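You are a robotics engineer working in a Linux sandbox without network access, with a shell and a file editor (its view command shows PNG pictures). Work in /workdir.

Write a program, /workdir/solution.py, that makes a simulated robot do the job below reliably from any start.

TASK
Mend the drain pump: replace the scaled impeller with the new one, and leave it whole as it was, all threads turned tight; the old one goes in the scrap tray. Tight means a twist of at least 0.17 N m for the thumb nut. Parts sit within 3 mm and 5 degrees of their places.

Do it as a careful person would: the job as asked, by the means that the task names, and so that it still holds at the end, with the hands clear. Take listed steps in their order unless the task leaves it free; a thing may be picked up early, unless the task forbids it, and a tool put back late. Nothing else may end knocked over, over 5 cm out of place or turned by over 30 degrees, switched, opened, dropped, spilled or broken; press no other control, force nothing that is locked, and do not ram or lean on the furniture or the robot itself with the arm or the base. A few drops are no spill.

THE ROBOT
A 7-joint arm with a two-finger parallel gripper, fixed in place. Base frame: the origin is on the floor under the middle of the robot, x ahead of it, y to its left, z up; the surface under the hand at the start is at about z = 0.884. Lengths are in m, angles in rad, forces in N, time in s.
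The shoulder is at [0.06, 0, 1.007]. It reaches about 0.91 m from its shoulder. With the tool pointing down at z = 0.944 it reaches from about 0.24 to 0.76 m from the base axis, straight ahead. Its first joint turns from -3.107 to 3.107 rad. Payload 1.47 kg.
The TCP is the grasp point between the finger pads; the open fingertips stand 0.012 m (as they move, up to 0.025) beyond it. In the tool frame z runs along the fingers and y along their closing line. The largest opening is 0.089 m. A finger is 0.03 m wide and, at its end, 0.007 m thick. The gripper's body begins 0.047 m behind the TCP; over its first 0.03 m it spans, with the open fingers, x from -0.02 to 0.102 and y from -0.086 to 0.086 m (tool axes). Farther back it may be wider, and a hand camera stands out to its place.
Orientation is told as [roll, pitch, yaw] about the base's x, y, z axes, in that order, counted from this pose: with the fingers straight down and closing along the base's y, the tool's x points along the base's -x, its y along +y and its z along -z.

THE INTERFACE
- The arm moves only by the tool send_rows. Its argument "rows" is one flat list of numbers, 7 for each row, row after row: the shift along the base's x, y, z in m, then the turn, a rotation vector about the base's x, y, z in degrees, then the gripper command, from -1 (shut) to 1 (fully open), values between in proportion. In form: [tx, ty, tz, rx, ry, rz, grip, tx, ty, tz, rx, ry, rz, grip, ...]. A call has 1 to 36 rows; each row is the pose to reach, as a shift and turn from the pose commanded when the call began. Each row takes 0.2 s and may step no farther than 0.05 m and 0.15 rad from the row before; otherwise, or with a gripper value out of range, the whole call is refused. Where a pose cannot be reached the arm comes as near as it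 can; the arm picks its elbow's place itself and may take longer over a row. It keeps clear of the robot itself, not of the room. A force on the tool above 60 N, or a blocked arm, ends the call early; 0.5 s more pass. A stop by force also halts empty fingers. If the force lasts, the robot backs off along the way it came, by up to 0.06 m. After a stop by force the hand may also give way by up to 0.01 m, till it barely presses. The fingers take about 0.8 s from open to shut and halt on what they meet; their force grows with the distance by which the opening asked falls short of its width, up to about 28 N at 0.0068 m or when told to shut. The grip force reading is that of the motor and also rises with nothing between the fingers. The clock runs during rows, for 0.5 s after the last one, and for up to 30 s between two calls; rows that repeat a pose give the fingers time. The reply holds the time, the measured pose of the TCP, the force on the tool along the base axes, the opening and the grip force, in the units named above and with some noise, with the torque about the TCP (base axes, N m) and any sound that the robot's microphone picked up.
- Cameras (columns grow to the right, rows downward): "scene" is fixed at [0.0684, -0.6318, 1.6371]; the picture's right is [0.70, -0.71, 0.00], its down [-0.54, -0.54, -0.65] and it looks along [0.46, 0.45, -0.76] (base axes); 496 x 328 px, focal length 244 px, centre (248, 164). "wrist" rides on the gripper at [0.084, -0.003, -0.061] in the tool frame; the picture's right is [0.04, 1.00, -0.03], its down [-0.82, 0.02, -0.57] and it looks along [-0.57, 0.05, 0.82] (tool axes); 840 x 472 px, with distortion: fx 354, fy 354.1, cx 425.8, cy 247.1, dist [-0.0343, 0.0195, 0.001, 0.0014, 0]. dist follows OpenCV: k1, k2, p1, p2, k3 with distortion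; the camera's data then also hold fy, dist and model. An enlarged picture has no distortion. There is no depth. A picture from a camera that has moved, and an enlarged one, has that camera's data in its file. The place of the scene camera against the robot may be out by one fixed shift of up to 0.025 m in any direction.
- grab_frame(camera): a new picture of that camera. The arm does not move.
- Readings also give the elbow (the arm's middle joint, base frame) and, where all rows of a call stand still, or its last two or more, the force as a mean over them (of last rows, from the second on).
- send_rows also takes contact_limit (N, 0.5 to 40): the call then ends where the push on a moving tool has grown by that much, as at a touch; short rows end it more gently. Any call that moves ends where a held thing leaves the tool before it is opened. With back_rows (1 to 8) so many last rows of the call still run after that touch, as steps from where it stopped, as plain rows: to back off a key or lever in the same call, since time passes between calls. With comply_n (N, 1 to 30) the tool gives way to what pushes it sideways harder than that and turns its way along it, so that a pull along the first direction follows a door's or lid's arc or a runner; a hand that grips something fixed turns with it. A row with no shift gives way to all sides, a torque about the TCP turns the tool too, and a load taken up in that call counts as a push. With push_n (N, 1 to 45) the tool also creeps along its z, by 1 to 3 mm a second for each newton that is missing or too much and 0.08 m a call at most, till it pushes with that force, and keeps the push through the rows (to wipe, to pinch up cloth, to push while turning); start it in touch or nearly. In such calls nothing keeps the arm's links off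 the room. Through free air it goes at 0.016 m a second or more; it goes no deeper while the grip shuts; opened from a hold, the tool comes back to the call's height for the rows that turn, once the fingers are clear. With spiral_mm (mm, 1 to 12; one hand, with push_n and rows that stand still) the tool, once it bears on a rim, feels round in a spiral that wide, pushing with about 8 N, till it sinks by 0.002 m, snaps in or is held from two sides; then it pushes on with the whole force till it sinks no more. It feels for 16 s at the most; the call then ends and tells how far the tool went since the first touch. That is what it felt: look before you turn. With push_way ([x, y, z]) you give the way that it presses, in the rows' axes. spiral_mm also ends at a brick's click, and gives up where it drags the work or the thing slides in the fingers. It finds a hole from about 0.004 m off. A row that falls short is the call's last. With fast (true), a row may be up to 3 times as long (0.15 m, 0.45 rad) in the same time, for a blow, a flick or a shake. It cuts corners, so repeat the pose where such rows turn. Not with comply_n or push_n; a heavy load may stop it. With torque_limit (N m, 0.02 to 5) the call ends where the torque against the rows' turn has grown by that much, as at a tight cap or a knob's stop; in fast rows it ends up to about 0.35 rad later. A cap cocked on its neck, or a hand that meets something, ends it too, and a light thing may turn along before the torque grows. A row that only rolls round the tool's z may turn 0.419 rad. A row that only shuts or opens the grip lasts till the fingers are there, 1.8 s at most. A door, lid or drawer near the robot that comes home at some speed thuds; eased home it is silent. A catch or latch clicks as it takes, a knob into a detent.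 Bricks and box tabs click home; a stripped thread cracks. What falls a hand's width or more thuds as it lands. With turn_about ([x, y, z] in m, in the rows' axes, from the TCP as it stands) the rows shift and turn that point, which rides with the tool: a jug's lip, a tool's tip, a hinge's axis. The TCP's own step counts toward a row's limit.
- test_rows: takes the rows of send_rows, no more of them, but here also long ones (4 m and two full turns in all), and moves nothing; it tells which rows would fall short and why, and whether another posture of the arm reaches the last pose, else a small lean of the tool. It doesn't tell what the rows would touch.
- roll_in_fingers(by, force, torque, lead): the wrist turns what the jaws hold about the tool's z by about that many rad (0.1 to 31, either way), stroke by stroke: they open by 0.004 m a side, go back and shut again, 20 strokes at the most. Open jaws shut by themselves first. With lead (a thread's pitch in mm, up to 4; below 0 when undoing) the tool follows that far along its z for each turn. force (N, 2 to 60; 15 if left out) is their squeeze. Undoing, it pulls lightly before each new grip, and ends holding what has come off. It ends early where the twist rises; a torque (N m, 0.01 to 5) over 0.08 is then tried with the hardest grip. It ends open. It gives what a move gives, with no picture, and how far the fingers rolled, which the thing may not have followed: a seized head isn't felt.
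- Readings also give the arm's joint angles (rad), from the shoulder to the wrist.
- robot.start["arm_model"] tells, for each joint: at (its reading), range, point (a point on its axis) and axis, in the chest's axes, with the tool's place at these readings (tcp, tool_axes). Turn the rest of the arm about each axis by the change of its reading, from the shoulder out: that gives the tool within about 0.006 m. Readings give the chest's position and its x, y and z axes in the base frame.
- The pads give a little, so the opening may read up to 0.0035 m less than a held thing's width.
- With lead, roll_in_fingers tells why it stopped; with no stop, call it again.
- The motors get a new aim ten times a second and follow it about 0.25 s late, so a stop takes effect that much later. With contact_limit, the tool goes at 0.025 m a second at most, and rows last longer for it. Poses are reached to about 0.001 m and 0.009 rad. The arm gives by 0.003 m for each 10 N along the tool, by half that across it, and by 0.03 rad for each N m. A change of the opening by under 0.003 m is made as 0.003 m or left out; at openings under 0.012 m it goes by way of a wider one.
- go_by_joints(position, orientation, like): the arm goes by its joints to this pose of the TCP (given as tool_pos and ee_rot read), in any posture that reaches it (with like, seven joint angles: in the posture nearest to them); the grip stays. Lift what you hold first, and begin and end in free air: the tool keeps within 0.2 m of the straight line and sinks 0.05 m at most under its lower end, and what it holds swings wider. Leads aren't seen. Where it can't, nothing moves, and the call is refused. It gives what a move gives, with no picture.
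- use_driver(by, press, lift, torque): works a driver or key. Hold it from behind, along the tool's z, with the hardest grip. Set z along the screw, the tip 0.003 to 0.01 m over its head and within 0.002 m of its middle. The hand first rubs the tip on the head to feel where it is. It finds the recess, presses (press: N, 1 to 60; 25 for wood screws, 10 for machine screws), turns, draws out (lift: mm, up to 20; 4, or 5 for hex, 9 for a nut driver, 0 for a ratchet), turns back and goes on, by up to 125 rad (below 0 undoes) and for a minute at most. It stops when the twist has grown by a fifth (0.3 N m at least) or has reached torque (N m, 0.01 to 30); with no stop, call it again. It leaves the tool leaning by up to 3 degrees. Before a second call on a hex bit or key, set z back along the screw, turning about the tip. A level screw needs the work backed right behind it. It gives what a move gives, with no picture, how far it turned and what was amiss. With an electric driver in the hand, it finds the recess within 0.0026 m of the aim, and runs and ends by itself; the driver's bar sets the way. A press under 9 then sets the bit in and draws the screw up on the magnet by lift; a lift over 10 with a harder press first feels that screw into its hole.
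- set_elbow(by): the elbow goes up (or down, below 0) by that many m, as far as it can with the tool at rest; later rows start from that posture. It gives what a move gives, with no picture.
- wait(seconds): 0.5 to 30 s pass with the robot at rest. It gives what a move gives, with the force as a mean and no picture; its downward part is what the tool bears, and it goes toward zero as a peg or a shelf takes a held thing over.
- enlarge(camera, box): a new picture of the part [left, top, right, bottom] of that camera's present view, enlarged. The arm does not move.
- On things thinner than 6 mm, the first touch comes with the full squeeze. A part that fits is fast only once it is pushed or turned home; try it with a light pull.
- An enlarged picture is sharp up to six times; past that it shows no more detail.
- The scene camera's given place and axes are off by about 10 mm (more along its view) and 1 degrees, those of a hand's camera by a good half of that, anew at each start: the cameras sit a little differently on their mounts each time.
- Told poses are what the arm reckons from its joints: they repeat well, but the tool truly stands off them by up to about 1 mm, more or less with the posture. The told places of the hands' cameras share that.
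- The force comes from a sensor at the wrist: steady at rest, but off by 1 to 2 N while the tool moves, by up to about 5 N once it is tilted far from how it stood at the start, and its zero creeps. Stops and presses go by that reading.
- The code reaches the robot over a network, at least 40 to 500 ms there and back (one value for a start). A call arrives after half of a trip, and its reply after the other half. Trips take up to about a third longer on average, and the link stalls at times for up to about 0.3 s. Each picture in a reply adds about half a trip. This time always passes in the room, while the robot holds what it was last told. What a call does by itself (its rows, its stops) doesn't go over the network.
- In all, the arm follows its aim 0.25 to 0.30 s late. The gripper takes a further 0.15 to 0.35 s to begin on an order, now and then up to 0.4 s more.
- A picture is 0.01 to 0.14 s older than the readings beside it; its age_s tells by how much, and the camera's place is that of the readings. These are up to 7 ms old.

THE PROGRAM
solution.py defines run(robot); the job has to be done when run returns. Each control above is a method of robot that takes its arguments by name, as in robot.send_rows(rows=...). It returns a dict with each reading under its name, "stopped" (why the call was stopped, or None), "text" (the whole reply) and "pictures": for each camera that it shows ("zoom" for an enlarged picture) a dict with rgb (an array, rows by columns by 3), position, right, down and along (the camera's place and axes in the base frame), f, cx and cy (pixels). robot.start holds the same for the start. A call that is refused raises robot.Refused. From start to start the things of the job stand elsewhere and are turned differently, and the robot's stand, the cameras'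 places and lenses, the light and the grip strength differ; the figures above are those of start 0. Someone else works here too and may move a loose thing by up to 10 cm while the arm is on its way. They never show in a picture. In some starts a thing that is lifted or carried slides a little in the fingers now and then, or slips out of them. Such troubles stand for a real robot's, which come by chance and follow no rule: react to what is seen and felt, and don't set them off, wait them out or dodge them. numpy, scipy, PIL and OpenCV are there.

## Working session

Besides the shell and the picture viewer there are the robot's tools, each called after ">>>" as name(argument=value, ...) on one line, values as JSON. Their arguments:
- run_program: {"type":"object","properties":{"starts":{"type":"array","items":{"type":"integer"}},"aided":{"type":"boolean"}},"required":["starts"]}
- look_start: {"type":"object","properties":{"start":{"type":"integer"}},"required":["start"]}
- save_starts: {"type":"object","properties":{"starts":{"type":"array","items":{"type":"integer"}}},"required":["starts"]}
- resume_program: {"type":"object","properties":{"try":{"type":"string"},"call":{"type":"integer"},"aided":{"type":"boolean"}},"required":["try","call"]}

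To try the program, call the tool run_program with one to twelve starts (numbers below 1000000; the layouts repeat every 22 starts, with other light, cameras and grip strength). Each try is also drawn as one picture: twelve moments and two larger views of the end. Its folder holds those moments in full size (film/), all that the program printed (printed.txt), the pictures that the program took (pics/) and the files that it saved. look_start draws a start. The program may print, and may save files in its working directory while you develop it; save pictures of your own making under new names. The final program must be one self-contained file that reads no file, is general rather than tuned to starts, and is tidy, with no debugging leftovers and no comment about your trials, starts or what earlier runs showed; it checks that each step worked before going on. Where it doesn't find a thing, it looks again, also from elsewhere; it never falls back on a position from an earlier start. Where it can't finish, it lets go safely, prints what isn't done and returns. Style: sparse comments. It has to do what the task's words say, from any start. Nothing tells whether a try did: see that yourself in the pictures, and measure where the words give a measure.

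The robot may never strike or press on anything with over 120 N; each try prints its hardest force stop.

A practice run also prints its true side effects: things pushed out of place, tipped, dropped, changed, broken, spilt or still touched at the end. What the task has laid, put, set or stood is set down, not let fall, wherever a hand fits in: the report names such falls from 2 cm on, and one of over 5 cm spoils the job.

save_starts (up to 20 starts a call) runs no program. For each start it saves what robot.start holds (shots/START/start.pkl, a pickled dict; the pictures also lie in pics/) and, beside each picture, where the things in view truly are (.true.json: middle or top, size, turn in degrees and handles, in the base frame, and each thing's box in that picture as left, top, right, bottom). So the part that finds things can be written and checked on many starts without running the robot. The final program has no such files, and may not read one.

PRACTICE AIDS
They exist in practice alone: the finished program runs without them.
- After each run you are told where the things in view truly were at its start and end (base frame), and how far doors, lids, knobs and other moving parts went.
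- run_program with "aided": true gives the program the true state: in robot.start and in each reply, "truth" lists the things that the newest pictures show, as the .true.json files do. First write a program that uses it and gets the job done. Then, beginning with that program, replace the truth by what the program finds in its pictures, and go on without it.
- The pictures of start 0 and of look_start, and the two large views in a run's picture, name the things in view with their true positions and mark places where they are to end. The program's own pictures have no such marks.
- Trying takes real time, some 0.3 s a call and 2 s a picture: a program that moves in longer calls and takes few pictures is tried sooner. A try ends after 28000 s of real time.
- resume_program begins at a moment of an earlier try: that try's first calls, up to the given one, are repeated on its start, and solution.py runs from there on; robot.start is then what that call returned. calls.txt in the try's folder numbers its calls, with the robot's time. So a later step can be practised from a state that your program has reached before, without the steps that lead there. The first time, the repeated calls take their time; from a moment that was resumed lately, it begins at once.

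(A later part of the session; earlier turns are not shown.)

```bash
cd /workdir && cat src/e_handle.py
```

```text
MARGIN = 0.01  # by which the fingers open wider than a part
STEEPEST = 1.15  # lean of the hand near the table, away from its camera
Grasp = namedtuple("Grasp", "offset yaw lean width gap cost")


def righting_lean(axis, yaw):
    """The lean that best stands up a part with this axis in the tool's frame, or None where no lean helps."""
    pitch = np.arctan2(axis[0], -axis[2]) % (2 * np.pi)
    if abs(axis[1]) < 0.3 and 0.4 < pitch < 3.6:
        return pitched(yaw, min(pitch, STEEPEST))
    lean = -lean_of(tool_axes(yaw) @ axis)
    return UPRIGHT if np.linalg.norm(lean) < 0.06 else lean if np.linalg.norm(lean) < 0.75 else None


class Handling:
    """Picks loose parts up and sets them down."""

    def __init__(self, bench):
        self.bench, self.arm = bench, bench.arm
        self.gripped = 0.0

    def holding(self):
        return abs(self.arm.opening - self.gripped) < 0.0045

    def require_hold(self):
        if not self.holding():
            raise Trouble(f"the {self.bench.held.name} has left the fingers")

    def pinch(self, part, width, hold=2):
        self.gripped = width
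        self.arm.grip(0, hold)
        if not self.holding():
            self.bench.note_lost(part)
            raise Trouble(f"the fingers have missed the {part.name}")

    def close_on(self, part, tips, width, short=0.0025):
        """Sinks round a part from just over it and grips it."""
        arm = self.arm
        if arm.lower(tips, 3, 0.004):
            if arm.tip[2] > tips[2] + short:
                self.bench.note_lost(part)
                raise Trouble(f"the fingers do not get round the {part.name}")
            arm.go(dict(to=arm.aim + UP * (0.0004 + GIVE * arm.push)))
        self.pinch(part, width)

    def draw_off(self, part, rise, hardest):
        """Lifts a gripped part a little; tells whether it came without the pump, and sinks again if not."""
        arm = self.arm
        start, goal = arm.aim, arm.tip[2] + rise
        for _ in range(4):
            arm.go(dict(to=arm.aim + UP * (goal - arm.tip[2]), step=0.001, hold=3))
            if not self.holding():
                raise Trouble(f"the fingers have slid off the {part.name}")
            if -arm.push > hardest or arm.tip[2] > goal - 0.4 * rise:
                break
        if -arm.push < part.weight:
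            return True
        arm.go(dict(to=start, step=0.002, hold=2))
        arm.press(0)
        return False

    def room_for(self, obstacles, tips, yaw, lean, gap):
        ground = grid(at_height(tips, self.bench.board), 0.2, 0.02)
        ground = ground[np.linalg.norm(ground - tips, axis=1) > 0.06]
        return clearance(np.concatenate([obstacles, ground]), tips, tool_axes(yaw, lean), gap)

    def holds(self, part):
        """The ways to take a loose part: the tips' place from its foot, yaw, lean, its width, and play on the pads."""
        arm, fit = self.arm, part.fit
        axis, tilt = fit.axes[:, 2], tilt_of(fit.axes[:, 2])
        yaws = [arm.yaw_for(roll, fit.foot) for roll in np.arange(-2.5, 2.6, 0.25)]
        if tilt < 0.7:
            offset = axis * part.grip[0]
            if part.keyed:
                yaws = [bearing(fit.axes[:, 0]) + side * 2 * np.pi / 3 for side in (-1, 1)]
            leans = [lean_of(axis), lean_to_reach(fit.foot + offset + UP * 0.025),
                     pitched(bearing(fit.foot - self.bench.pump.foot), 0.35)]
            for yaw, lean in itertools.product(yaws + [bearing(axis), bearing(-axis)] * (tilt > 0.06), leans):
                axes = tool_axes(yaw, lean)
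                if abs(axes[:, 1] @ axis) < 0.06:
                    yield offset + UP * 0.7 * PAD * abs(axes[:, 0] @ axis), yaw, lean, part.grip[1], (-0.01, 0.01)
            return
        if tilt < 2.9:
            yaws = [bearing(axis), bearing(-axis)]
        floor = part.points(fit)[:, 2].min() - fit.foot[2]
        for yaw, pitch in itertools.product(yaws, (0.0, -0.18, -0.36, 0.3)):
            across, _, along = tool_axes(yaw, pitched(yaw, pitch)).T
            offset = axis * part.side_grip[0] + 0.007 * across + 0.0045 * along
            if offset[2] - PAD * abs(across[2]) > floor + 0.001:
                yield offset, yaw, pitched(yaw, pitch), part.side_grip[1], (-0.018, 0.005)
        if abs(tilt - np.pi / 2) < 0.4:
            for yaw, pitch in itertools.product(bearing(axis) + np.array([-0.5, 0.5]) * np.pi, (0.0, 0.2)):
                yield (fit.axes @ part.shape.middle - 0.003 * UP, yaw, pitched(yaw, pitch), 2 * part.shape.middle[2],
                       (-0.012, 0.012))

    def grasps(self, part):
        """Each hold as it is and, for tight corners, with the edge of the pads or a narrow gap."""
        level = self.arm.yaw_for(0, part.fit.foot)
        for offset, yaw, lean, width, play in self.holds(part):
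            axis = tool_axes(yaw, lean).T @ part.fit.axes[:, 2]
            righting, roll = righting_lean(axis, 0.0), wrap(yaw - level)
            left = 3.0 if righting is None else tilt_of(tool_axes(0.0, righting) @ axis) + 0.3 * np.hypot(*righting)
            tips = part.fit.foot + offset
            cost = (0.2 * left - 0.02 * abs(roll) + 5 * (abs(roll) > 2.8)
                    + 200 * apart(in_reach(tips + UP * 0.02, lean), tips)
                    + 0.5 * sum(abs(wrap(yaw - tried)) < 0.3 for tried in part.tried))
            for shift, gap in itertools.product((0, *play), (MARGIN, 0.005)):
                yield Grasp(offset - shift * heading(yaw), level + roll, lean, width, width + gap,
                            cost + 0.45 * (shift != 0) + 0.3 * (gap < MARGIN))

    def choose_grasp(self, part):
        """The best grasp, and the room that it leaves round the hand."""
        obstacles = self.bench.obstacles(part)
        obstacles = obstacles[np.linalg.norm(obstacles - part.fit.foot, axis=1) < 0.22]
        choices = [(grasp, self.room_for(obstacles, part.fit.foot + grasp.offset, grasp.yaw, grasp.lean, grasp.gap))
                   for grasp in self.grasps(part)]
        return max(choices, key=lambda choice: 100 * min(choice[1], 0.006) + 3 * min(choice[1], 0.04) - choice[0].cost)

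    def pick(self, part):
        """Lifts a loose part, however it lies."""
        bench, arm = self.bench, self.arm
        grasp, _ = self.choose_grasp(part)
        over = part.points(part.fit)[:, 2].max()
        if apart(part.fit.foot, bench.pump.foot) < 0.08:
            over = max(over, bench.height(107))
        part.tried += (grasp.yaw,)
        bench.travel(at_height(part.fit.foot + grasp.offset, over + 0.022), grasp.yaw, grasp.lean, grasp.gap)
        if not bench.confirm(part):
            raise Trouble(f"the {part.name} is not where it was")
        tips, part.lost = part.fit.foot + grasp.offset, True
        arm.go(dict(to=at_height(tips, over + 0.005), hold=1))
        self.close_on(part, tips, grasp.width, 0.0045)
        tips = arm.tip
        if not self.draw_off(part, 0.004, part.weight):
            raise Trouble(f"the {part.name} is caught on something")
        part.lost, part.tried = False, ()
        bench.note_held(part, part.fit._replace(foot=part.fit.foot + arm.tip - tips))
        arm.go(dict(to=in_reach(tips + UP * 0.03, grasp.lean), step=0.008, hold=2))
        self.inspect()

    def inspect(self, radius=None):
        """Measures how the held part sits in the fingers. Gives the sight, with the part covered."""
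        self.require_hold()
        bench, part = self.bench, self.bench.held
        fit, closing = bench.pose(part), self.arm.axes[:, 1]
        sight = bench.sight(fit.foot if radius else part.middle(fit), radius or min(part.shape.radius + 0.02, 0.066))
        across = unit(np.cross(closing, part.middle(fit) - sight.view.eye))
        shifts = np.array([a * across + b * closing for a in range(-10, 11) for b in range(-2, 3)]) / 1000
        starts = []
        for pitch in np.arange(-0.48, 0.5, 0.08):
            spin = turned(pitch * closing)
            starts.append(sight.search(part.shape, self.arm.tip + spin @ (fit.foot - self.arm.tip) + shifts,
                                       spin @ fit.axes))
        turns = [closing] + [fit.axes[:, 2]] * part.keyed
        found = best(refine([sight], part.shape, start, np.eye(3), turns) for start in (best(starts), fit))
        # One sight tells little of the distance, so a small shift is taken to be a slide along the fingers.
        ray, sideways = unit(part.middle(found) - sight.view.eye), self.arm.axes[:, 0]
        doubt = np.clip((part.middle(found) - part.middle(fit)) @ sideways / (ray @ sideways), -0.002, 0.002)
        found = found._replace(foot=found.foot - 0.8 * doubt * ray)
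        bench.note_held(part, found if found.score > 0.25 else fit._replace(score=0.25))
        sight.cover(part.points(bench.pose(part)))
        return sight

    def landing(self, place, yaw, lean):
        """Where the tips are when the held part, or else a finger, touches down with the part over the place."""
        part, hold, axes = self.bench.held, self.bench.hold, tool_axes(yaw, lean)
        lowest = min((part.points(hold) @ axes.T)[:, 2].min(), -PAD * abs(axes[2, 0]))
        return place - at_height(axes @ part.middle(hold), lowest)

    def release(self):
        arm = self.arm
        arm.press(0)
        self.bench.note_lost(self.bench.held)
        arm.grip(self.gripped + MARGIN)
        arm.go(dict(to=in_reach(arm.aim + UP * 0.035, arm.pose[4:]), step=0.012, hold=1))

    def set_down(self, place, yaw, lean):
        bench, arm, part = self.bench, self.arm, self.bench.held
        tips = self.landing(place, yaw, lean)
        room, bench.room = bench.room, np.minimum(bench.room, bench.plan.distance(place))
        bench.travel(tips + UP * 0.014, yaw, lean)
        self.require_hold()
        touched = arm.lower(tips - UP * 0.018)
        self.require_hold()
        if not touched or arm.tip[2] > tips[2] + 0.01:
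            raise Trouble(f"the {part.name} finds no footing")
        bench.room = room
        self.release()
        tilt = tilt_of(part.fit.axes[:, 2])
        if tilt < 0.5:
            floor = part.fit.foot[2] if tilt < 0.05 else part.points(part.fit)[:, 2].min()
            part.fit = Fit(0.6, at_height(part.fit.foot, floor), turned(UP * bearing(part.fit.axes[:, 0])))
        if np.linalg.norm(lean) > 0.5:
            bench.travel(at_height(place, bench.safe_height()), yaw)
        bench.confirm(part, LEVEL if tilt < 0.05 else np.eye(3))

    def park(self):
        """Stands the held part on a free spot, or turns it over as far as the hand can."""
        bench, arm, part = self.bench, self.arm, self.bench.held
        axis, obstacles = bench.hold.axes[:, 2], bench.obstacles(part)
        lean = righting_lean(axis, 0.0)
        if lean is None:
            # Laid with its top to one side, it can be taken the right way round next time.
            rolls = [wrap(bearing(TOOL_DOWN @ axis) + np.pi / 2, np.pi)]
        elif np.linalg.norm(lean) > 0.3 or part.keyed:
            rolls = [1.05, -1.05]
        else:
            rolls = [2.5, -2.5, 1.5, -1.5]
        choices = []
        for rank, spot in enumerate(bench.parking(part)):
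            for roll in rolls:
                yaw = arm.yaw_for(roll, spot)
                pose = yaw, UPRIGHT if lean is None else righting_lean(axis, yaw)
                room = self.room_for(obstacles, self.landing(spot, *pose), *pose, self.gripped + MARGIN)
                choices.append((min(room, 0.025) - 0.001 * rank - 0.0002 * abs(roll - arm.roll), spot, *pose))
        if not choices:
            raise Trouble(f"there is no room for the {part.name}")
        self.set_down(*max(choices, key=lambda choice: choice[0])[1:])

    def square(self):
        """Whether the held part stands straight in the fingers, near its proper place."""
        part, hold = self.bench.held, self.bench.hold
        return (hold.score > 0.25 and tilt_of(-hold.axes[:, 2]) < 0.065
                and np.linalg.norm(hold.foot - UP * part.grip[0]) < 0.004
                and (not part.keyed or abs(abs(bearing(hold.axes[:, 0])) - np.pi / 3) < 0.3))

    def let_go(self):
        """Frees the hand after a mishap, and raises it."""
        bench, arm = self.bench, self.arm
        if bench.held and self.holding():
            self.park()
        elif bench.held:
            bench.note_lost(bench.held)
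        elif arm.width < arm.opening - 0.004:
            arm.grip(arm.opening + 0.008)
        arm.go(dict(to=in_reach(at_height(arm.aim, max(arm.aim[2], bench.safe_height())), arm.pose[4:]), step=0.015))
```

```bash
cd /workdir && cat src/d_bench.py
```

```text
def overlook(azimuth, out=0.41):
    return at_height(SHOULDER + out * heading(azimuth), BENCH + 0.28)


def measure_nuts(arm, bores):
    """Learns how the hand's camera sits, from views round the nuts and a touch on one. Gives their tops."""
    sightings = []
    for roll, back, up in ((2.6, 0.06, 0.1), (1.3, 0.03, 0.03), (0, -0.02, 0.06), (-1.3, 0.03, 0.05),
                           (-2.6, -0.005, 0.03)):
        middle = bores.mean(0)
        yaw = arm.yaw_for(roll, middle)
        arm.go(dict(to=in_reach(middle - heading(yaw) * back + UP * up), yaw=yaw, hold=1), fast=True)
        view = arm.look_at(middle, 0.066)
        found = find_nuts(view, middle, 0.08)
        if found is not None:
            sightings.append((view.picture, view.pixels(matched(found, bores))))
        if not sightings:
            return None
        if len(sightings) > 1:
            arm.correction, bores, scatter = adjust(sightings, arm.correction, bores)
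    if len(sightings) < 4 or scatter > 2.5:
        return None
    nearest = int(np.argmin([apart(bore, SHOULDER) for bore in bores]))
    bore = bores[nearest]
    arm.go(dict(to=in_reach(bore + UP * 0.022), yaw=arm.yaw_for(-1.3, bore), width=0.008, hold=2), fast=True)
    arm.tare()
    if not arm.lower(bore - UP * 0.03, 3):
        return None
    arm.correction, bores, _ = adjust(sightings, arm.correction, bores, (nearest, arm.tip[2]))
    arm.go(dict(to=arm.aim + UP * 0.02), dict(to=in_reach(bores.mean(0) + UP * 0.03), width=0.06, hold=2))
    return bores + UP * BORE_SINK


def find_pump(arm):
    azimuths = pump_bearings([View(picture) for picture in arm.robot.start["pictures"].values()]) or [0.0]
    for azimuth, aside in itertools.product(azimuths, (0.0, -0.3, 0.3)):
        arm.correction, arm.white = np.zeros(6), None
        if not arm.go_upright(overlook(azimuth + aside), azimuth + aside + 0.4):
            continue
        view = arm.look()
        arm.white = view.white
        bores = find_nuts(view, at_height(SHOULDER + 0.6 * heading(azimuth), BENCH + NUT_TOP), 0.22, 0.0008)
        tops = None if bores is None else measure_nuts(arm, bores)
        if tops is not None:
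            return tops
        arm.go(dict(to=in_reach(at_height(arm.aim, overlook(azimuth)[2])), width=WIDEST))
    raise Trouble("the pump is not to be seen")


class Bench:
    """Knows where the pump, its parts and the tray are, and takes the hand from one to another."""

    def __init__(self, arm):
        self.arm, self.held, self.hold, self.headroom = arm, None, None, 0.014
        self.tray = self.plan = self.room = self.first_view = None
        tops = find_pump(arm)
        middle = tops.mean(0)
        size = np.mean([apart(top, middle) for top in tops]) / STUD_CIRCLE
        self.mm, self.board = size / 1000, tops[:, 2].min() - NUT_TOP * size
        self.motor, self.base, self.parts = model(self.mm)
        *self.nuts, self.plate, self.housing, self.cap, self.old, self.new = self.parts
        sight, foot = self.sight(middle - UP * 0.03, 0.07), at_height(middle, self.board)
        self.pump = self.home = best(
            refine([sight], self.assembly(), Fit(0, foot, turned(UP * bearing(top - middle))), LEVEL, UP)
            for top in tops)

    def height(self, mm):
        return self.board + mm * self.mm

    def assembly(self):
        shape = self.motor
        for part in self.parts:
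            if part.seated:
                shape = shape.joined(part.shape, part.seat)
        return shape

    def seat(self, part):
        return self.pump.foot + self.pump.axes @ part.seat

    def pose(self, part):
        if part is self.held:
            return Fit(self.hold.score, self.arm.tip + self.arm.axes @ self.hold.foot, self.arm.axes @ self.hold.axes)
        return self.pump._replace(foot=self.seat(part)) if part.seated else part.fit

    def note_held(self, part, fit):
        axes = self.arm.axes
        self.held, part.seated, part.wound = part, False, 0.0
        self.hold = Fit(fit.score, axes.T @ (fit.foot - self.arm.tip), axes.T @ fit.axes)

    def note_lost(self, part):
        part.fit, part.seated, part.lost = self.pose(part), False, True
        self.held = None

    def note_clinging(self):
        """Counts the plate as a piece of the housing, which is then held by the end of its inlet."""
        housing, plate = self.housing, self.plate
        housing.shape = housing.shape.joined(plate.shape, plate.seat - housing.seat)
        housing.grip[0] = 52.6 * self.mm
        self.parts.remove(plate)

    def obstacles(self, but):
        points = [self.pump.foot + np.concatenate([self.motor.points, self.base]) @ self.pump.axes.T]
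        points += [part.points(self.pose(part)) for part in self.parts if part is not but and not part.lost]
        if self.tray is not None:
            rim = self.tray + UP * TRAY_HEIGHT / 2
            points += [line(a, b, 0.008) for a, b in zip(rim, np.roll(rim, 1, 0))]
        return np.concatenate(points)

    def safe_height(self):
        hang = self.arm.tip[2] - self.held.points(self.pose(self.held))[:, 2].min() if self.held else 0.0
        return self.obstacles(self.held)[:, 2].max() + self.headroom + max(hang, 0.0)

    def travel(self, place, yaw, lean=UPRIGHT, width=None):
        """Goes up and across, and feels its way down. An arm that has wound itself up is set right on the way."""
        arm, safe = self.arm, self.safe_height()
        z, pace = max(safe, place[2]), dict(step=0.022, turn=0.25) if self.held else {}
        up = [dict(pace, to=in_reach(at_height(arm.aim, z), arm.pose[4:]))] if arm.aim[2] < z - 0.003 else []
        across = [dict(pace, to=in_reach(at_height(place, z), lean), yaw=yaw, lean=lean, width=width or arm.width),
                  dict(to=in_reach(at_height(place, max(place[2], safe - 0.01)), lean), hold=2)]
        if not self.get_to(*up, *across, fast=True) or abs(arm.reading["joint angles"][0]) > 2.6:
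            self.unwind()
            self.get_to(*across, fast=True)
        if place[2] < safe - 0.01:
            self.get_to(dict(to=in_reach(place, lean), step=0.005, hold=2), contact_limit=8)
        if np.linalg.norm(arm.tip - in_reach(place, lean)) > 0.008:
            raise Trouble("the hand does not get to its place")
        arm.tare()

    def get_to(self, *legs, **options):
        arrived = self.arm.go(*legs, **options) or np.linalg.norm(self.arm.tip - legs[-1]["to"]) < 0.005
        stop = self.arm.reading["stopped"]
        if stop and "left the tool" not in stop and "fast" in options:
            self.headroom = 0.05
        if stop:
            raise Trouble(f"the hand was stopped on its way ({stop})")
        return arrived

    def unwind(self):
        """Draws the hand back to where the shoulder is free to swing round."""
        arm, place = self.arm, overlook(bearing(self.arm.aim - SHOULDER))
        arm.go(dict(to=in_reach(at_height(arm.aim, place[2]), arm.pose[4:]), step=0.022), dict(to=place, step=0.022))
        arm.go_upright(place, arm.yaw_for(0, place))

    def sight(self, point, radius):
        return Sight(self.arm.look_at(point, radius), point, self.arm.fingers)

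    def withdraw(self):
        place = overlook(bearing(self.home.foot - SHOULDER), max(0.33, apart(self.home.foot, SHOULDER) - 0.24))
        yaw = self.arm.yaw_for(2.75, place)
        self.travel(place, yaw, width=None if self.held else WIDEST)
        if self.arm.swivel > 0.4:
            self.arm.go_upright(place, yaw)

    def survey(self):
        """Notes the tray and the free room, from over the front of the board."""
        self.withdraw()
        view = self.arm.look()
        self.first_view = self.first_view or view
        self.plan = Plan(view, self.pump.foot, 0.36, 0.002)
        self.room = free_room(self.plan)
        self.place_tray(view)

    def views(self):
        """Wide views from the front, the sides and behind."""
        self.withdraw()
        yield self.arm.look()
        for roll, back in ((-1.5, 0.07), (1.5, 0.07), (0.0, 0.0), (-2.6, 0.15), (2.0, 0.2), (0.0, -0.1)):
            yaw = self.arm.yaw_for(roll, self.pump.foot)
            self.travel(at_height(self.pump.foot, self.height(190)) - back * heading(yaw), yaw)
            yield self.arm.look()

    def place_tray(self, view):
        corners = find_tray(view, self.pump.foot)
        if corners is not None:
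            self.tray = corners
        return corners is not None

    def place_pump(self, sight, wide=False):
        """Notes where a sight shows the pump; tells whether it does."""
        shape, fit = self.assembly(), self.pump
        for half, swing, step in [(0.12, np.pi, 0.003)] * wide + [(0.008, 0.24, 0.001)]:
            fit = best([sight.search(shape, grid(fit.foot, half, step), turned(UP * turn) @ fit.axes, 0.7 * step)
                        for turn in np.arange(-swing, swing + 0.001, 40 * step)])
        fit = best(refine([sight], shape, start, LEVEL, UP) for start in (fit, self.pump))
        if fit.score > 0.24:
            self.pump = fit
        return fit.score > 0.24

    def check_pump(self):
        """Measures the pump from where the hand is. If it has to be sought, the step is begun anew."""
        middle = at_height(self.pump.foot, self.height(80))
        if not self.place_pump(self.sight(middle, 0.062)):
            found = any(self.place_pump(self.sight(middle, 0.17), wide=True) for _ in self.views())
            raise Trouble("the pump has shifted" if found else "the pump is not to be seen")

    def has_risen(self, part, rise):
        sight = self.sight(part.middle(self.pose(part)), 0.062)
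        stayed, risen = (sight.search(part.shape, grid(self.seat(part) + UP * up, 0.002, 0.0005), self.pump.axes)
                         for up in (0, rise))
        return risen.score > stayed.score

    def confirm(self, part, shifts=LEVEL):
        """Measures a loose part where it should be; tells whether it is there."""
        fit = part.fit
        sight = self.sight(part.middle(fit), min(part.shape.radius + 0.017, 0.068))
        swings = part.keyed or 0.3 < tilt_of(fit.axes[:, 2]) < 2.9
        start = best(sight.search(part.shape, grid(fit.foot, 0.01, 0.001), turned(UP * turn) @ fit.axes)
                     for turn in ((-0.1, -0.05, 0, 0.05, 0.1) if swings else (0,)))
        found = refine([sight], part.shape, start, shifts, [UP] * swings)
        part.lost = found.score < min(0.28 if part.keyed else 0.42, 0.7 * fit.score)
        if not part.lost:
            part.fit = found
        return not part.lost

    def seek(self, part):
        """Looks for a part all round the pump, in whatever way it lies."""
        for rank, view in enumerate(self.views()):
            glimpses = []
            for point in self.leads(part, view, self.first_view if part.fit and not rank else None):
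                glimpses.append(self.glimpse(part, point))
                if glimpses[-1][1][0].score > (0.45 if part.keyed else 0.6):
                    break
            for sight, fits in sorted(glimpses, key=lambda glimpse: -glimpse[1][0].score)[:2]:
                if fits[0].score > (0.25 if part.keyed else 0.3):
                    fit = self.cross_check(part, sight, fits)
                    if fit.score > (0.27 if part.keyed else 0.36) and self.may_rest(part, fit):
                        part.fit, part.lost, part.seated = fit, False, self.on_seat(part, fit)
                        return
        raise Trouble(f"the {part.name} is not to be seen")

    def may_rest(self, part, fit):
        lowest = part.points(fit)[:, 2].min() - self.board
        return -0.015 < lowest < (0.11 if apart(fit.foot, self.pump.foot) < 0.09 else 0.03)

    def on_seat(self, part, fit):
        """Whether a part that has fallen sits on its pin again."""
        seat = self.seat(part)
        return (apart(fit.foot, seat) < 0.003 and tilt_of(fit.axes[:, 2]) < 0.1
                and fit.foot[2] - seat[2] < (0.011 if part in self.nuts else 0.004))

    def sight_for(self, part, point, radius):
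        """A sight that leaves out what cannot belong to a lost part."""
        known = [(other.shape, other.fit) for other in self.parts if not (other.seated or other.lost)]
        return self.sight(point, radius).sift(part.tint, [(self.assembly(), self.pump), *known])

    def leads(self, part, view, earlier):
        """Spots of the part's colour and size, above all new ones, and the places under where it was lost."""
        near = part.middle(part.fit) if part.fit else self.pump.foot
        below = at_height(near, self.board + part.shape.middle[2] - 0.004)
        plan = Plan(view, below, 0.36, 0.0015)
        colour, radius = part.colour(plan.rgb) * plan.seen, min(part.shape.radius, 0.03)
        if earlier:
            new = change(plan, Plan(earlier, below, 0.36, 0.0015)) * plan.seen
            colour = 0.3 * colour + 0.35 * new * (colour + part.tint(plan.rgb))
        score = plan.ring_mean(colour, 0, radius) - plan.ring_mean(colour, 1.9 * radius, 2.6 * radius)
        score *= (1 - plan.distance(near) / 0.6) * (plan.distance(SHOULDER) < 0.84)
        for other in self.parts:
            if other.colour is part.colour and not other.lost:
                score *= plan.distance(view.slide(other.middle(self.pose(other)), below[2])) > radius
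        leads = [point for _, point in plan.peaks(score, 1.2 * radius, 0.04, 5)] + [below]
        if part.fit and apart(near, self.pump.foot) < 0.09:
            leads.append(view.slide(self.seat(part) + part.shape.middle + UP * 0.01, below[2]))
        return leads

    def glimpse(self, part, point):
        """An enlarged sight toward the point, and the ways of lying that suit it best."""
        sight = self.sight_for(part, point, part.shape.radius + 0.035)
        poses = [(point, axes) for axes in part.stances()]
        for up in (0.04, 0.065, 0.09):
            place = sight.view.slide(point, point[2] + up)
            if apart(place, self.pump.foot) < 0.07:
                poses += [(place, axes) for axes in (*part.stances(), *part.propped(self.pump.axes))]
        half, step = (0.033, 0.0018) if part.keyed else (0.015, 0.001)
        shifts = grid(0, half, step)
        fits = [sight.search(part.shape, place - axes @ part.shape.middle + shifts, axes, 0.7 * step)
                for place, axes in poses]
        fits = [refine([sight], part.shape, fit, np.eye(3), part.turns(fit)) for fit in ranked(fits)[:6]]
        return sight, ranked(fits)

    def cross_check(self, part, first, fits):
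        """Settles the height and the stance by a second sight from another side."""
        arm, middle = self.arm, part.middle(fits[0])
        ray, away = unit(middle - first.view.eye), unit(at_height(middle - self.pump.foot, 0))
        yaw = max((arm.yaw_for(roll, middle) for roll in np.arange(-2.4, 2.5, 0.4)),
                  key=lambda yaw: -max(unit(0.6 * heading(yaw) - UP) @ ray, 0.8) - 0.08 * heading(yaw) @ away)
        self.travel(at_height(middle, max(self.height(124), middle[2] + 0.06)) - 0.035 * heading(yaw), yaw)
        second = self.sight_for(part, middle, part.shape.radius + 0.03)
        results = []
        for fit in fits:
            start = second.search(part.shape, fit.foot + np.outer(np.arange(-0.035, 0.035, 0.001), ray), fit.axes)
            results.append(refine([first, second], part.shape, start, np.eye(3), part.turns(fit)))
        fit = best(results)
        if tilt_of(fit.axes[:, 2]) < 0.08:
            upright = fit._replace(axes=turned(UP * bearing(fit.axes[:, 0])))
            fit = refine([first, second], part.shape, upright, np.eye(3))
        return fit

    def free_spots(self, part, kept=()):
        """Places with room for a part, within easy reach and clear of the pump, the best first."""
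        plan, radius = self.plan, part.shape.radius
        room = self.room if self.tray is None else np.minimum(self.room, plan.distance(self.tray.mean(0)) - 0.08)
        for other in self.parts:
            if other not in (part, self.held) and not other.seated and not other.lost:
                room = np.minimum(room, plan.distance(other.fit.foot) - other.shape.radius)
        away, out = plan.distance(self.pump.foot), plan.distance(SHOULDER)
        allowed = (room > radius / 2 + 0.012) & (away > 0.15) & (away < 0.3) & (out > 0.29) & (out < 0.62)
        for spot, size in kept:
            room = np.minimum(room, plan.distance(spot) - size)
        score = (1 + np.minimum(room - radius, 0.04) - 0.05 * away
                 - 0.3 * np.maximum(out - min(0.58, apart(self.pump.foot, SHOULDER)), 0))
        spots = plan.peaks(score * allowed, 0.03, 0.5, 6)
        return [point for merit, point in spots if merit > spots[0][0] - 0.015]

    def parking(self, part):
        """Free spots for a part that leave room for the large parts still to come off."""
        kept = []
        for large in (self.housing, self.plate):
            if large.seated and self.old.seated:
                kept += [(spot, large.shape.radius) for spot in self.free_spots(large, kept)[:1]]
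        return self.free_spots(part, kept)
```

```bash
cd /workdir && cat src/c_arm.py src/b3_parts.py src/dbg.py src/x_drop.py
```

```text
WIDEST = 0.089
FINGER = 0.0244  # from the TCP to the tips of nearly shut fingers
PAD = 0.015  # half the width of a finger
ROLL_LIMIT = 2.6
UPRIGHT = np.zeros(2)
GIVE = 0.0005  # of the arm along the tool, for each newton
# The hand as boxes: along the tool's x, outward from a pad's face, and back from the tips.
HAND = np.array([[[-PAD, -0.005, 0], [PAD, 0.007, 0.04]],
                 [[-PAD, -0.005, 0.012], [PAD, 0.022, 0.08]],
                 [[-0.02, -1, 0.045], [0.02, 0.042, 0.12]],
                 [[-0.02, -1, 0.071], [0.102, 0.042, 0.14]],
                 [[-0.042, -1, 0.1], [0.045, 0.042, 0.3]]])


def clearance(points, tips, axes, width):
    """How far the hand stays from the nearest of these points."""
    x, y, z = ((points - tips) @ axes).T
    local = np.stack([x, np.abs(y) - width / 2, -z], -1)
    return min(np.maximum(low - local, local - high).max(1).min() for low, high in HAND)


def pitched(yaw, angle):
    """The lean that takes the hand away from its camera's side."""
    return angle * heading(yaw + np.pi / 2)[:2]


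def reach(z, lean=0.0):
    """How far from the shoulder's axis the tips get at this height, when they lean outward."""
    hand, offset, span = 0.2712, 0.076, 0.639
    rise = z + hand * np.cos(lean) - offset * np.sin(lean) - SHOULDER[2]
    return np.sqrt(span ** 2 - rise ** 2) + hand * np.sin(lean) + offset * np.cos(lean)


def outward(point):
    return heading(bearing(point - SHOULDER))


def in_reach(point, lean=UPRIGHT):
    out = outward(point)
    return point - out * max(0.0, apart(point, SHOULDER) - reach(point[2], lean[0] * out[1] - lean[1] * out[0]))


def lean_to_reach(point):
    needed = next((a for a in np.arange(0, 0.7, 0.02) if reach(point[2], a) >= apart(point, SHOULDER)), 0.7)
    return needed * np.cross(outward(point), UP)[:2]


class Arm:
    """Moves the fingertips. A pose is their place, the yaw counted on through whole turns, and the lean."""

    def __init__(self, robot):
        self.robot, self.reading = robot, robot.start
        self.pose, self.width = self._felt(0.0), WIDEST
        self.free_readings, self.zero, self.heard = 1, np.zeros(2), ""
        self.correction, self.white = np.zeros(6), None
        self.lens = robot.start["pictures"]["wrist"]
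        view = View(self.lens)
        self.camera_place = self.axes.T @ (view.eye - self.tip)
        self.camera_axes = self.axes.T @ view.axes

    @property
    def axes(self):
        return Rotation.from_euler("xyz", self.reading["ee_rot"]).as_matrix() @ TOOL_DOWN

    @property
    def tip(self):
        return np.array(self.reading["tool_pos"], float) + FINGER * self.axes[:, 2]

    @property
    def aim(self):
        return self.pose[:3].copy()

    @property
    def yaw(self):
        return self.pose[3]

    @property
    def force(self):
        return np.array(self.reading.get("mean force", self.reading["wrist_force"]), float)

    @property
    def push(self):
        return self.force[2] - self.zero[0]

    @property
    def twist(self):
        return self.reading["ft_torque"][2] - self.zero[1]

    @property
    def opening(self):
        return self.reading["opening"]

    @property
    def roll(self):
        return self.reading["joint angles"][6]

    @property
    def swivel(self):
        """How far the shoulder has wound itself away from the posture with the elbow on top."""
        joints = self.reading["joint angles"]
        return max(abs(joints[0] - bearing(self.tip - SHOULDER)), abs(joints[2]) / 1.5)

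    @property
    def fingers(self):
        """The corners of both fingers, which draw back as they open."""
        corners = np.array([(x, self.opening / 2 + y * (0.007 + 0.3 * back), -back - 1.57 * self.opening ** 2)
                            for x in (-PAD, PAD) for y in (0, 1) for back in (0, 0.06)])
        return [self.tip + corners * [1, side, 1] @ self.axes.T for side in (-1, 1)]

    def tare(self):
        self.zero = np.array([self.force[2], self.reading["ft_torque"][2]])

    def yaw_for(self, roll, place):
        """The yaw at which the last joint stands at about this angle."""
        level = self.yaw + self.roll
        level += wrap(np.pi + bearing(self.aim - SHOULDER) - level)
        return level + wrap(bearing(place - SHOULDER) - bearing(self.aim - SHOULDER)) - roll

    def yaw_like(self, yaw, period, roll, place):
        """Of the yaws that equal this one but for whole periods, the one nearest to that angle of the last joint."""
        near = self.yaw_for(roll, place)
        return near + wrap(yaw - near, period)

    def go(self, *legs, **options):
        """Runs straight legs; tells whether they were run to their end."""
        steps = []
        here, width = self.pose, self.width
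        for leg in legs:
            lean = leg.get("lean", UPRIGHT if np.linalg.norm(here[4:]) < 0.015 else here[4:])
            there = np.array([*leg.get("to", here[:3]), leg.get("yaw", here[3]), *lean])
            width = leg.get("width", width)
            change = there - here
            tilt = np.linalg.norm(change[4:])
            count = max(1, int(np.ceil(max(
                (np.linalg.norm(change[:3]) + FINGER * tilt) / leg.get("step", 0.04),
                np.hypot(change[3], 2 * tilt) / leg.get("turn", 0.38 if options.get("fast") else 0.13)))))
            steps += [(here + change * k / count, width) for k in range(1, count + 1)]
            steps += [(there, width)] * leg.get("hold", 0)
            here = there
        return all(self._send(steps[first:first + 36], options) for first in range(0, len(steps), 36))

    def grip(self, width, hold=0):
        self._send([(self.pose, width)] * (1 + hold), {})
        return self.opening

    def lower(self, place, limit=2.0, step=0.002):
        """Sinks gently toward the place; tells whether it came to bear on something."""
        for stops in range(8):
            if self.go(dict(to=place, step=step, hold=1), contact_limit=limit + 0.5 * stops):
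                return self.push > limit
            place = at_height(self.aim, place[2])
            self.go(dict(to=self.aim - UP * 0.001, hold=2))
            if self.push > 0.8:
                return True
        raise Trouble("the hand does not get down to its place")

    def press(self, force):
        """Sinks or rises a little, till the hand bears down with about this force."""
        for _ in range(7):
            missing = force - self.push
            if abs(missing) < 1.8:
                break
            self.go(dict(to=self.aim - UP * np.clip(missing * GIVE, -0.005, 0.004), step=0.002, hold=2))

    def _felt(self, near_yaw):
        lean = lean_of(-self.axes[:, 2])
        yaw = bearing(-turned([*lean, 0.0]).T @ self.axes[:, 0])
        return np.array([*self.tip, near_yaw + wrap(yaw - near_yaw), *lean])

    def _send(self, steps, options):
        before = tool_axes(self.yaw, self.pose[4:])
        rows = []
        for pose, width in steps:
            axes = tool_axes(pose[3], pose[4:])
            rows += [*(pose[:3] - self.aim - FINGER * (axes - before)[:, 2]),
                     *Rotation.from_matrix(axes @ before.T).as_rotvec(degrees=True),
                     np.clip(2 * width / WIDEST - 1, -1, 1)]
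        unrolled = self.yaw + self.roll - bearing(self.aim)
        self.reading = self.robot.send_rows(rows=[round(float(x), 7) for x in rows], **options)
        self.heard += self.reading["text"].partition("heard:")[2]
        whole = not self.reading["stopped"] and "out of reach" not in self.reading["text"]
        pose, self.width = steps[-1]
        felt = self._felt(unrolled - self.roll + bearing(self.tip))
        moved = np.linalg.norm(pose[:3] - self.aim) > 0.002 or abs(pose[3] - self.yaw) > 0.3
        # After a stop the commanded pose is unknown: it is learnt again from readings in free air.
        if not whole:
            self.pose, self.free_readings = felt, 0
        elif moved and np.linalg.norm(self.force) < 1.5:
            self.free_readings += 1
            self.pose = pose + (felt - pose) / min(self.free_readings + 0.3, 4)
        else:
            self.pose = pose
        return whole

    def go_upright(self, place, yaw):
        """Goes by the joints into the posture with the elbow on top; tells whether there was a way."""
        posture = [bearing(place), 0.0, 0.0, 1.4, 0.0, 1.7, float(wrap(np.pi + bearing(place) - yaw))]
        try:
            self.reading = self.robot.go_by_joints(position=[float(x) for x in place + FINGER * UP],
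                                                   orientation=[0.0, 0.0, float(wrap(yaw))], like=posture)
        except self.robot.Refused:
            return False
        self.pose, self.free_readings = self._felt(yaw), 0
        return True

    def look(self):
        return View(self.robot.grab_frame(camera="wrist")["pictures"]["wrist"], self.correction, self.white)

    def look_at(self, point, radius):
        """An enlarged view of the ball of this radius round the point."""
        right, down, along = (self.axes @ self.camera_axes).T
        view = View(dict(self.lens, position=self.tip + self.axes @ self.camera_place,
                         right=right, down=down, along=along), self.correction)
        size = np.array(view.rgb.shape[1::-1])
        half = np.clip(view.focal[0] * radius / ((point - view.eye) @ view.axes[:, 2]), 40, size[1] / 2)
        middle = np.clip(view.pixels(point), half, size - half)
        box = [int(x) for x in (*(middle - half), *(middle + half))]
        return View(self.robot.enlarge(camera="wrist", box=box)["pictures"]["zoom"], self.correction, self.white)


STUDS = [heading(k * 2 * np.pi / 3) for k in range(3)]
LEVEL = np.eye(3)[:2]


@dataclass(eq=False)
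class Part:
    name: str
    shape: Shape
    colour: object  # that tells it from its surroundings
    tint: object  # that it has in any light
    seat: np.ndarray  # of its foot, from the motor's foot
    entry: float  # how far over its seat it first meets the pump
    grip: np.ndarray  # height of the fingertips on it, and its width there
    side_grip: np.ndarray  # height and width where it is taken when it has fallen over
    tilts: tuple  # in which it can come to rest, in degrees
    weight: float = 1.8  # at the most, in newtons
    push: float = 0.0  # that takes it home
    period: int = 0  # turn after which a keyed part looks the same again, in degrees
    seated: bool = True
    lost: bool = False
    fit: Fit = None  # where it was last seen off the pump
    tried: tuple = ()  # yaws at which the hand has failed to get it
    wound: float = 0.0  # how far a nut has been turned onto its stud

    @property
    def keyed(self):
        return self.period > 0

    def middle(self, fit):
        return fit.foot + fit.axes @ self.shape.middle

    def points(self, fit):
        return fit.foot + self.shape.points @ fit.axes.T

    def turns(self, fit):
        """The axes round which a turn shows."""
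        return fit.axes.T[:3 if self.keyed else 2]

    def stances(self):
        for tilt in self.tilts:
            yaws = range(0, 360, 8 if self.keyed else 20) if tilt % 180 else range(0, self.period or 1, 5)
            # On its side the housing rolls till the outlet touches the ground.
            spins = (-106, 106) if self.keyed and tilt % 180 else (0,)
            for yaw, spin in itertools.product(yaws, spins):
                yield Rotation.from_euler("ZYZ", [yaw, tilt, spin], degrees=True).as_matrix()

    def propped(self, upright):
        """The ways in which it may lean on something after a fall."""
        most, step, spins = (0.51, 0.125, np.arange(-2, 3) * 0.12) if self.keyed else (2.5, 0.22, [0])
        return [turned(lean) @ turned(UP * spin) @ upright
                for lean in grid(0, most, step) if np.linalg.norm(lean) < most for spin in spins]


def post(radius, low, high, place=np.zeros(3)):
    return place + UP * low, place + UP * high, radius


def model(mm):
    """The motor, points on its base, and the parts. Sizes are in millimetres; x points away from the outlet."""
    studs = [1000 * STUD_CIRCLE * way for way in STUDS]
    ears, holes = [], []
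    for way, (z, facing) in itertools.product(STUDS, ((3.6, 1), (0, -1))):
        corners = [way * out + np.cross(UP, way) * side + UP * z
                   for out, side in ((27, 8.4), (45.2, 8.4), (45.2, -8.4), (27, -8.4))]
        ears += [(a, b, facing) for a, b in zip(corners, corners[1:])]
        holes.append((1000 * STUD_CIRCLE * way + UP * z, 3.1, facing))
    motor = Shape(mm, [post(46.3, 39, 45.2), post(2.3, 45.2, 75.5)] + [post(2.4, 45.2, 92.5, stud) for stud in studs],
                  [(UP * 45.3, 21.9, 1)])
    base = mm * np.concatenate([grid(np.array(middle), half, min(half, 6)) for middle, half in (
        ((0, 12, 4), 54), ((0, -12, 4), 54), ((0, -42, 34), 24), ((-41, 11.5, 68), 2.5), ((-41, -11.5, 68), 2.5))])
    plate = Shape(mm, [post(28.5, 0.1, 3.6), post(17.7, 3.6, 17.4)],
                  [(UP * 17.4, 14.2, 1), (UP * 0, 14.2, -1), *holes], ears)
    housing = Shape(mm, [post(26.1, 0.1, 34.2), post(13.2, 34.2, 58.6), ((-20, 0, 16.6), (-62.1, 0, 16.6), 8.7)],
                    [(UP * 58.6, 9.3, 1), (UP * 0, 22, -1)])
    nut = Shape(mm, [post(12.1, 16.8, 26.5), post(7.55, 0, 16.8)], [(UP * 26.5, 2.7, 1), (UP * 0, 2.7, -1)])
    cap = Shape(mm, [post(6.5, 0.1, 12.7)], [(UP * 14.3, 5.3, 1), (UP * 0, 2.7, -1)])
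    impeller = Shape(mm, [post(18.6, 0.2, 2.5), post(6.35, 2.5, 18.6)], [(UP * 18.3, 3.2, 1), (UP * 0, 3.2, -1)])

    def sized(**lengths):
        return {name: mm * np.array(length) for name, length in lengths.items()}

    on_shaft = dict(sized(seat=UP * 49.4, entry=27, grip=(13.4, 12.6), side_grip=(3, 37)), tilts=(0, 90, 150, 180))
    return motor, base, [
        *(Part("thumb nut", nut, golden, brass, tilts=(0, 76, 180),
               **sized(seat=stud + UP * 83.3, entry=10.2, grip=(20.5, 23.5), side_grip=(20.5, 23.5)))
          for stud in studs),
        Part("clamp plate", plate, dark_grey, drab, tilts=(0, 180), weight=2.8, push=8, period=120,
             **sized(seat=UP * 79.3, entry=25, grip=(7, 35.2), side_grip=(7, 35.2))),
        Part("pump housing", housing, dark_grey, drab, tilts=(0, 90), weight=3.2, push=8, period=360,
             **sized(seat=UP * 45.1, entry=20, grip=(44, 26.2), side_grip=(57, 26.2))),
        Part("shaft cap", cap, red, red, tilts=(0, 90, 180), push=8,
             **sized(seat=UP * 68.7, entry=7.5, grip=(2.5, 12.6), side_grip=(8, 12.6))),
        Part("scaled impeller", impeller, speckled, drab, **on_shaft),
        Part("new impeller", impeller, green, green, push=4, seated=False, lost=True, **on_shaft)]


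import pickle as _pk, time as _tm, sys as _sys, traceback as _tb
np.set_printoptions(precision=4, suppress=True, linewidth=200)
_log = open('log.txt', 'w', buffering=1)
def dbg(*a, _p=print): _p(*a, file=_log)
def _f(fit): return '%.2f [%.1f %.1f %.1f] y%.1f t%.1f' % (fit.score, *fit.foot * 1e3, np.degrees(bearing(fit.axes[:, 0])), np.degrees(tilt_of(fit.axes[:, 2])))
def _state(b):
    if b is None or not hasattr(b, 'home'): return None
    return dict(mm=b.mm, board=b.board, pump=tuple(b.pump), home=tuple(b.home), tray=b.tray, held=b.parts.index(b.held) if b.held else None, hold=b.hold and tuple(b.hold), parts=[(p.seated, p.lost, p.fit and tuple(p.fit)) for p in b.parts])
class Spy:
    def __init__(s, r):
        s.r = r; s.start = r.start; s.Refused = r.Refused; s.n = 0; s.truth = r.start.get('truth'); s.arm = None; s.bench = None
    def __getattr__(s, name):
        def call(**kw):
            f = _sys._getframe(1); names = []
            while f and f.f_code.co_name not in ('run', 'attempt'):
                me = f.f_locals.get('self')
                if isinstance(me, Bench): s.bench = me
                if isinstance(me, Arm): s.arm = me
                if f.f_code.co_name not in ('go', '_send', '_send1', 'look', 'look_at', 'sight', 'wrapped') and not f.f_code.co_name.startswith('<'): names.append(f.f_code.co_name)
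                f = f.f_back
            try: r = getattr(s.r, name)(**kw)
            except s.Refused as e:
                dbg('REFUSED', name, e); raise
            s.n += 1; who = '<'.join(names[:2])
            if r.get('pictures'):
                s.truth = r.get('truth'); pic = list(r['pictures'].values())[0]
                small = dict(pic, rgb=cv2.imencode('.png', pic['rgb'])[1])
                _pk.dump(dict(pic=small, truth=s.truth, tag=who, tip=s.arm.tip, axes=s.arm.axes, corr=s.arm.correction, opening=s.arm.opening, reading={k: v for k, v in s.arm.reading.items() if k not in ('pictures', 'truth')}, info=_state(s.bench)), open('v%04d.pkl' % s.n, 'wb'))
                dbg('#%d' % s.n, name, who)
            else:
                o = {k: v for k, v in kw.items() if k not in ('rows', 'like', 'position', 'orientation')}
                extra = [l[:110] for l in r['text'].split('\n') if not l.startswith(('t:', 'tool_pos', 'ee_rot', 'wrist_f', 'mean f', 'ft_t', 'opening', 'grip_f', 'joint', 'elbow', 'chest'))]
                dbg('#%d t%.0f' % (s.n, r['t']), who, '' if name == 'send_rows' else name, o or '', 'p %.1f %.1f %.1f' % tuple(np.array(r['tool_pos']) * 1e3 - [0, 0, 24.4]), 'r %.3f %.3f %.2f' % tuple(r['ee_rot']),
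                    ('M' if 'mean force' in r else 'F') + ' %.1f %.1f %.1f' % tuple(r.get('mean force', r['wrist_force'])), 'Tz %.2f' % r['ft_torque'][2], 'o %.1f g%.0f' % (r['opening'] * 1e3, r['grip_force']), 'q %.1f %.2f' % (r['joint angles'][2], r['joint angles'][6]), *extra)
            return r
        return call
    def tr(s, *names):
        dbg('   TRUTH', *['%s %s y%d t%d;' % (t['name'], t['centre'], t['yaw'], t['tilt']) for t in s.truth or [] if t['name'] in names])
def _wrap(cls, name, after=None, before=None):
    plain = getattr(cls, name)
    def wrapped(self, *a, **k):
        if before: before(self, *a)
        out = plain(self, *a, **k)
        if after: after(self, out, *a)
        return out
    wrapped.__name__ = name; setattr(cls, name, wrapped)
_wrap(Trouble, '__init__', lambda s, o, m: dbg('=TROUBLE', m))
_wrap(Bench, '__init__', lambda s, o, a: dbg('=BENCH', round(s.mm * 1e3, 4), round(s.board, 4), a.correction, _f(s.pump)))
_wrap(Bench, 'place_pump', lambda s, o, *a: dbg('=PUMP', o, _f(s.pump._replace(foot=s.pump.foot - s.home.foot, axes=s.home.axes.T @ s.pump.axes))))
_wrap(Bench, 'confirm', lambda s, o, p, *a: dbg('=CONFIRM', p.name[:9], o, _f(p.fit), 'floor %.1f' % ((p.fit.foot[2] - s.board) * 1e3)))
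_wrap(Bench, 'glimpse', lambda s, o, p, *a: dbg('=GLIMPSE', p.name[:9], _f(o[1][0])))
def _true(b, p, fit):
    T = [t for t in b.arm.robot.truth or [] if t['name'] == p.name]
    if not T: return 'no truth'
    t = min(T, key=lambda t: np.linalg.norm(t['centre'] - p.middle(fit)))
    return 'true d[%d %d %d] t%d' % (*np.round((t['centre'] - p.middle(fit)) * 1e3), t['tilt'])
_wrap(Bench, 'cross_check', lambda s, o, p, *a: dbg('=CROSS', p.name[:9], _f(o), 'at [%d %d %d]' % tuple(1e3 * s.pump.axes.T @ (p.middle(o) - s.pump.foot)), _true(s, p, o)))
_wrap(Bench, 'place_tray', lambda s, o, *a: o or dbg('=TRAY missed'))
_wrap(Handling, 'inspect', lambda s, o, *a: dbg('=HOLD', s.bench.held.name[:9], _f(s.bench.hold)))
_wrap(Handling, 'choose_grasp', lambda s, o, p: dbg('=GRASP', o[0].offset, 'roll %.2f' % (s.arm.yaw_for(0, p.fit.foot) - o[0].yaw), o[0].lean, 'w %.1f gap %.1f cost %.2f room %.1f' % (1e3 * o[0].width, 1e3 * o[0].gap, o[0].cost, 1e3 * o[1])))
_wrap(Handling, 'release', None, lambda s: dbg('=RELEASE', s.bench.held.name[:9], 'from seat', ((s.bench.pose(s.bench.held).foot - s.bench.seat(s.bench.held)) * 1e3).round(1), 'push %.1f' % s.arm.push))
_wrap(Repair, 'insert', lambda s, o, p, *a: dbg('=INSERTED', p.name[:9], ((s.bench.pose(p).foot - s.bench.seat(p)) * 1e3).round(1)))
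_wrap(Repair, 'line_up', lambda s, o, g: dbg('=LINED', ((s.bench.pose(s.bench.held).foot - g) * 1e3).round(1)))
_wrap(Repair, 'wrench', lambda s, o, n, way, *a: dbg('=WRENCH', s.bench.nuts.index(n), way, *['%d' % round(t * 100) for t in o]))
_wrap(Repair, 'attempt', None, lambda s, step, thing: dbg('=STEP', step.__name__, getattr(thing, 'name', '')))
_run = run
def run(robot):
    try: _run(Spy(robot))
    except Exception: dbg('=CRASH', _tb.format_exc()); print('CRASH')
_wrap(Repair, 'snap_home', lambda s, o, c: dbg('=SNAP', repr(s.arm.heard[:40]), 'top %.1f' % (1e3 * (s.bench.seat(c) + 2 * c.shape.middle)[2])))
_wrap(Repair, 'screw_on', lambda s, o, n: dbg('=WOUND %.1f' % n.wound))
_wrap(Bench, 'has_risen', lambda s, o, p, r: dbg('=RISEN', o, round(r * 1e3, 1)))
_wrap(Bench, 'unwind', None, lambda s: dbg('=UNWIND', s.arm.reading['joint angles']))

_T = dict(left=None, rng=None)
_attempt, _send0, _steps = Repair.attempt, Arm._send, Repair.steps
def _attempt1(self, step, thing):
    rng = _T['rng'] = _T['rng'] or np.random.default_rng(int(self.bench.board * 1e7) + SEED)
    _T.update(rep=self, left=None)
    if isinstance(thing, Part) and step.__name__ != 'seek' and rng.random() < CHANCE:
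        _T['left'] = rng.uniform(0.008, 0.03) if rng.random() < 0.45 else rng.uniform(0.03, 0.18)
    if step.__name__ in ('refit', '_screw') and not thing.seated and not thing.lost and rng.random() < (0.9 if thing.keyed else 0.3):
        thing.fit = thing.fit._replace(foot=thing.fit.foot + 0.08 * heading(rng.random() * 7)); thing.lost = True; dbg('=DROP (moved)', thing.name)
    return _attempt(self, step, thing)
def _send1(self, steps, options):
    rep = _T.get('rep')
    if _T['left'] is not None and rep.bench.held and 'contact_limit' not in options and 'torque_limit' not in options:
        here = self.aim
        for k, (pose, width) in enumerate(steps):
            _T['left'] -= np.linalg.norm(pose[:3] - here); here = pose[:3]
            if _T['left'] < 0 and k < 26:
                _T['left'] = None; b = rep.bench
                dbg('=DROP', b.held.name, 'at [%d %d %d]' % tuple(1e3 * b.pump.axes.T @ (here - b.pump.foot)))
                steps = (steps + [steps[-1]] * 9)[:k + 9]
                _send0(self, [(p, rep.gripped + 0.008 if k <= i < k + 3 else w) for i, (p, w) in enumerate(steps)], options)
                self.reading['stopped'] = 'the held thing left the tool'
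                return False
    return _send0(self, steps, options)
def _screw(self, nut):
    self.draw_near()
    if nut.lost: self.bench.seek(nut)
    if not nut.seated: self.start_nut(nut)
Repair.attempt, Arm._send = _attempt1, _send1
SEED, CHANCE, SHORT = 2, 0.35, True
if SHORT: Repair.screw_on, Repair.steps = _screw, lambda self: _steps(self)[:-2]
print = lambda *a: dbg('=PRINT', str(a[0])[:90]) if not a[0].startswith('Trying') else None
```

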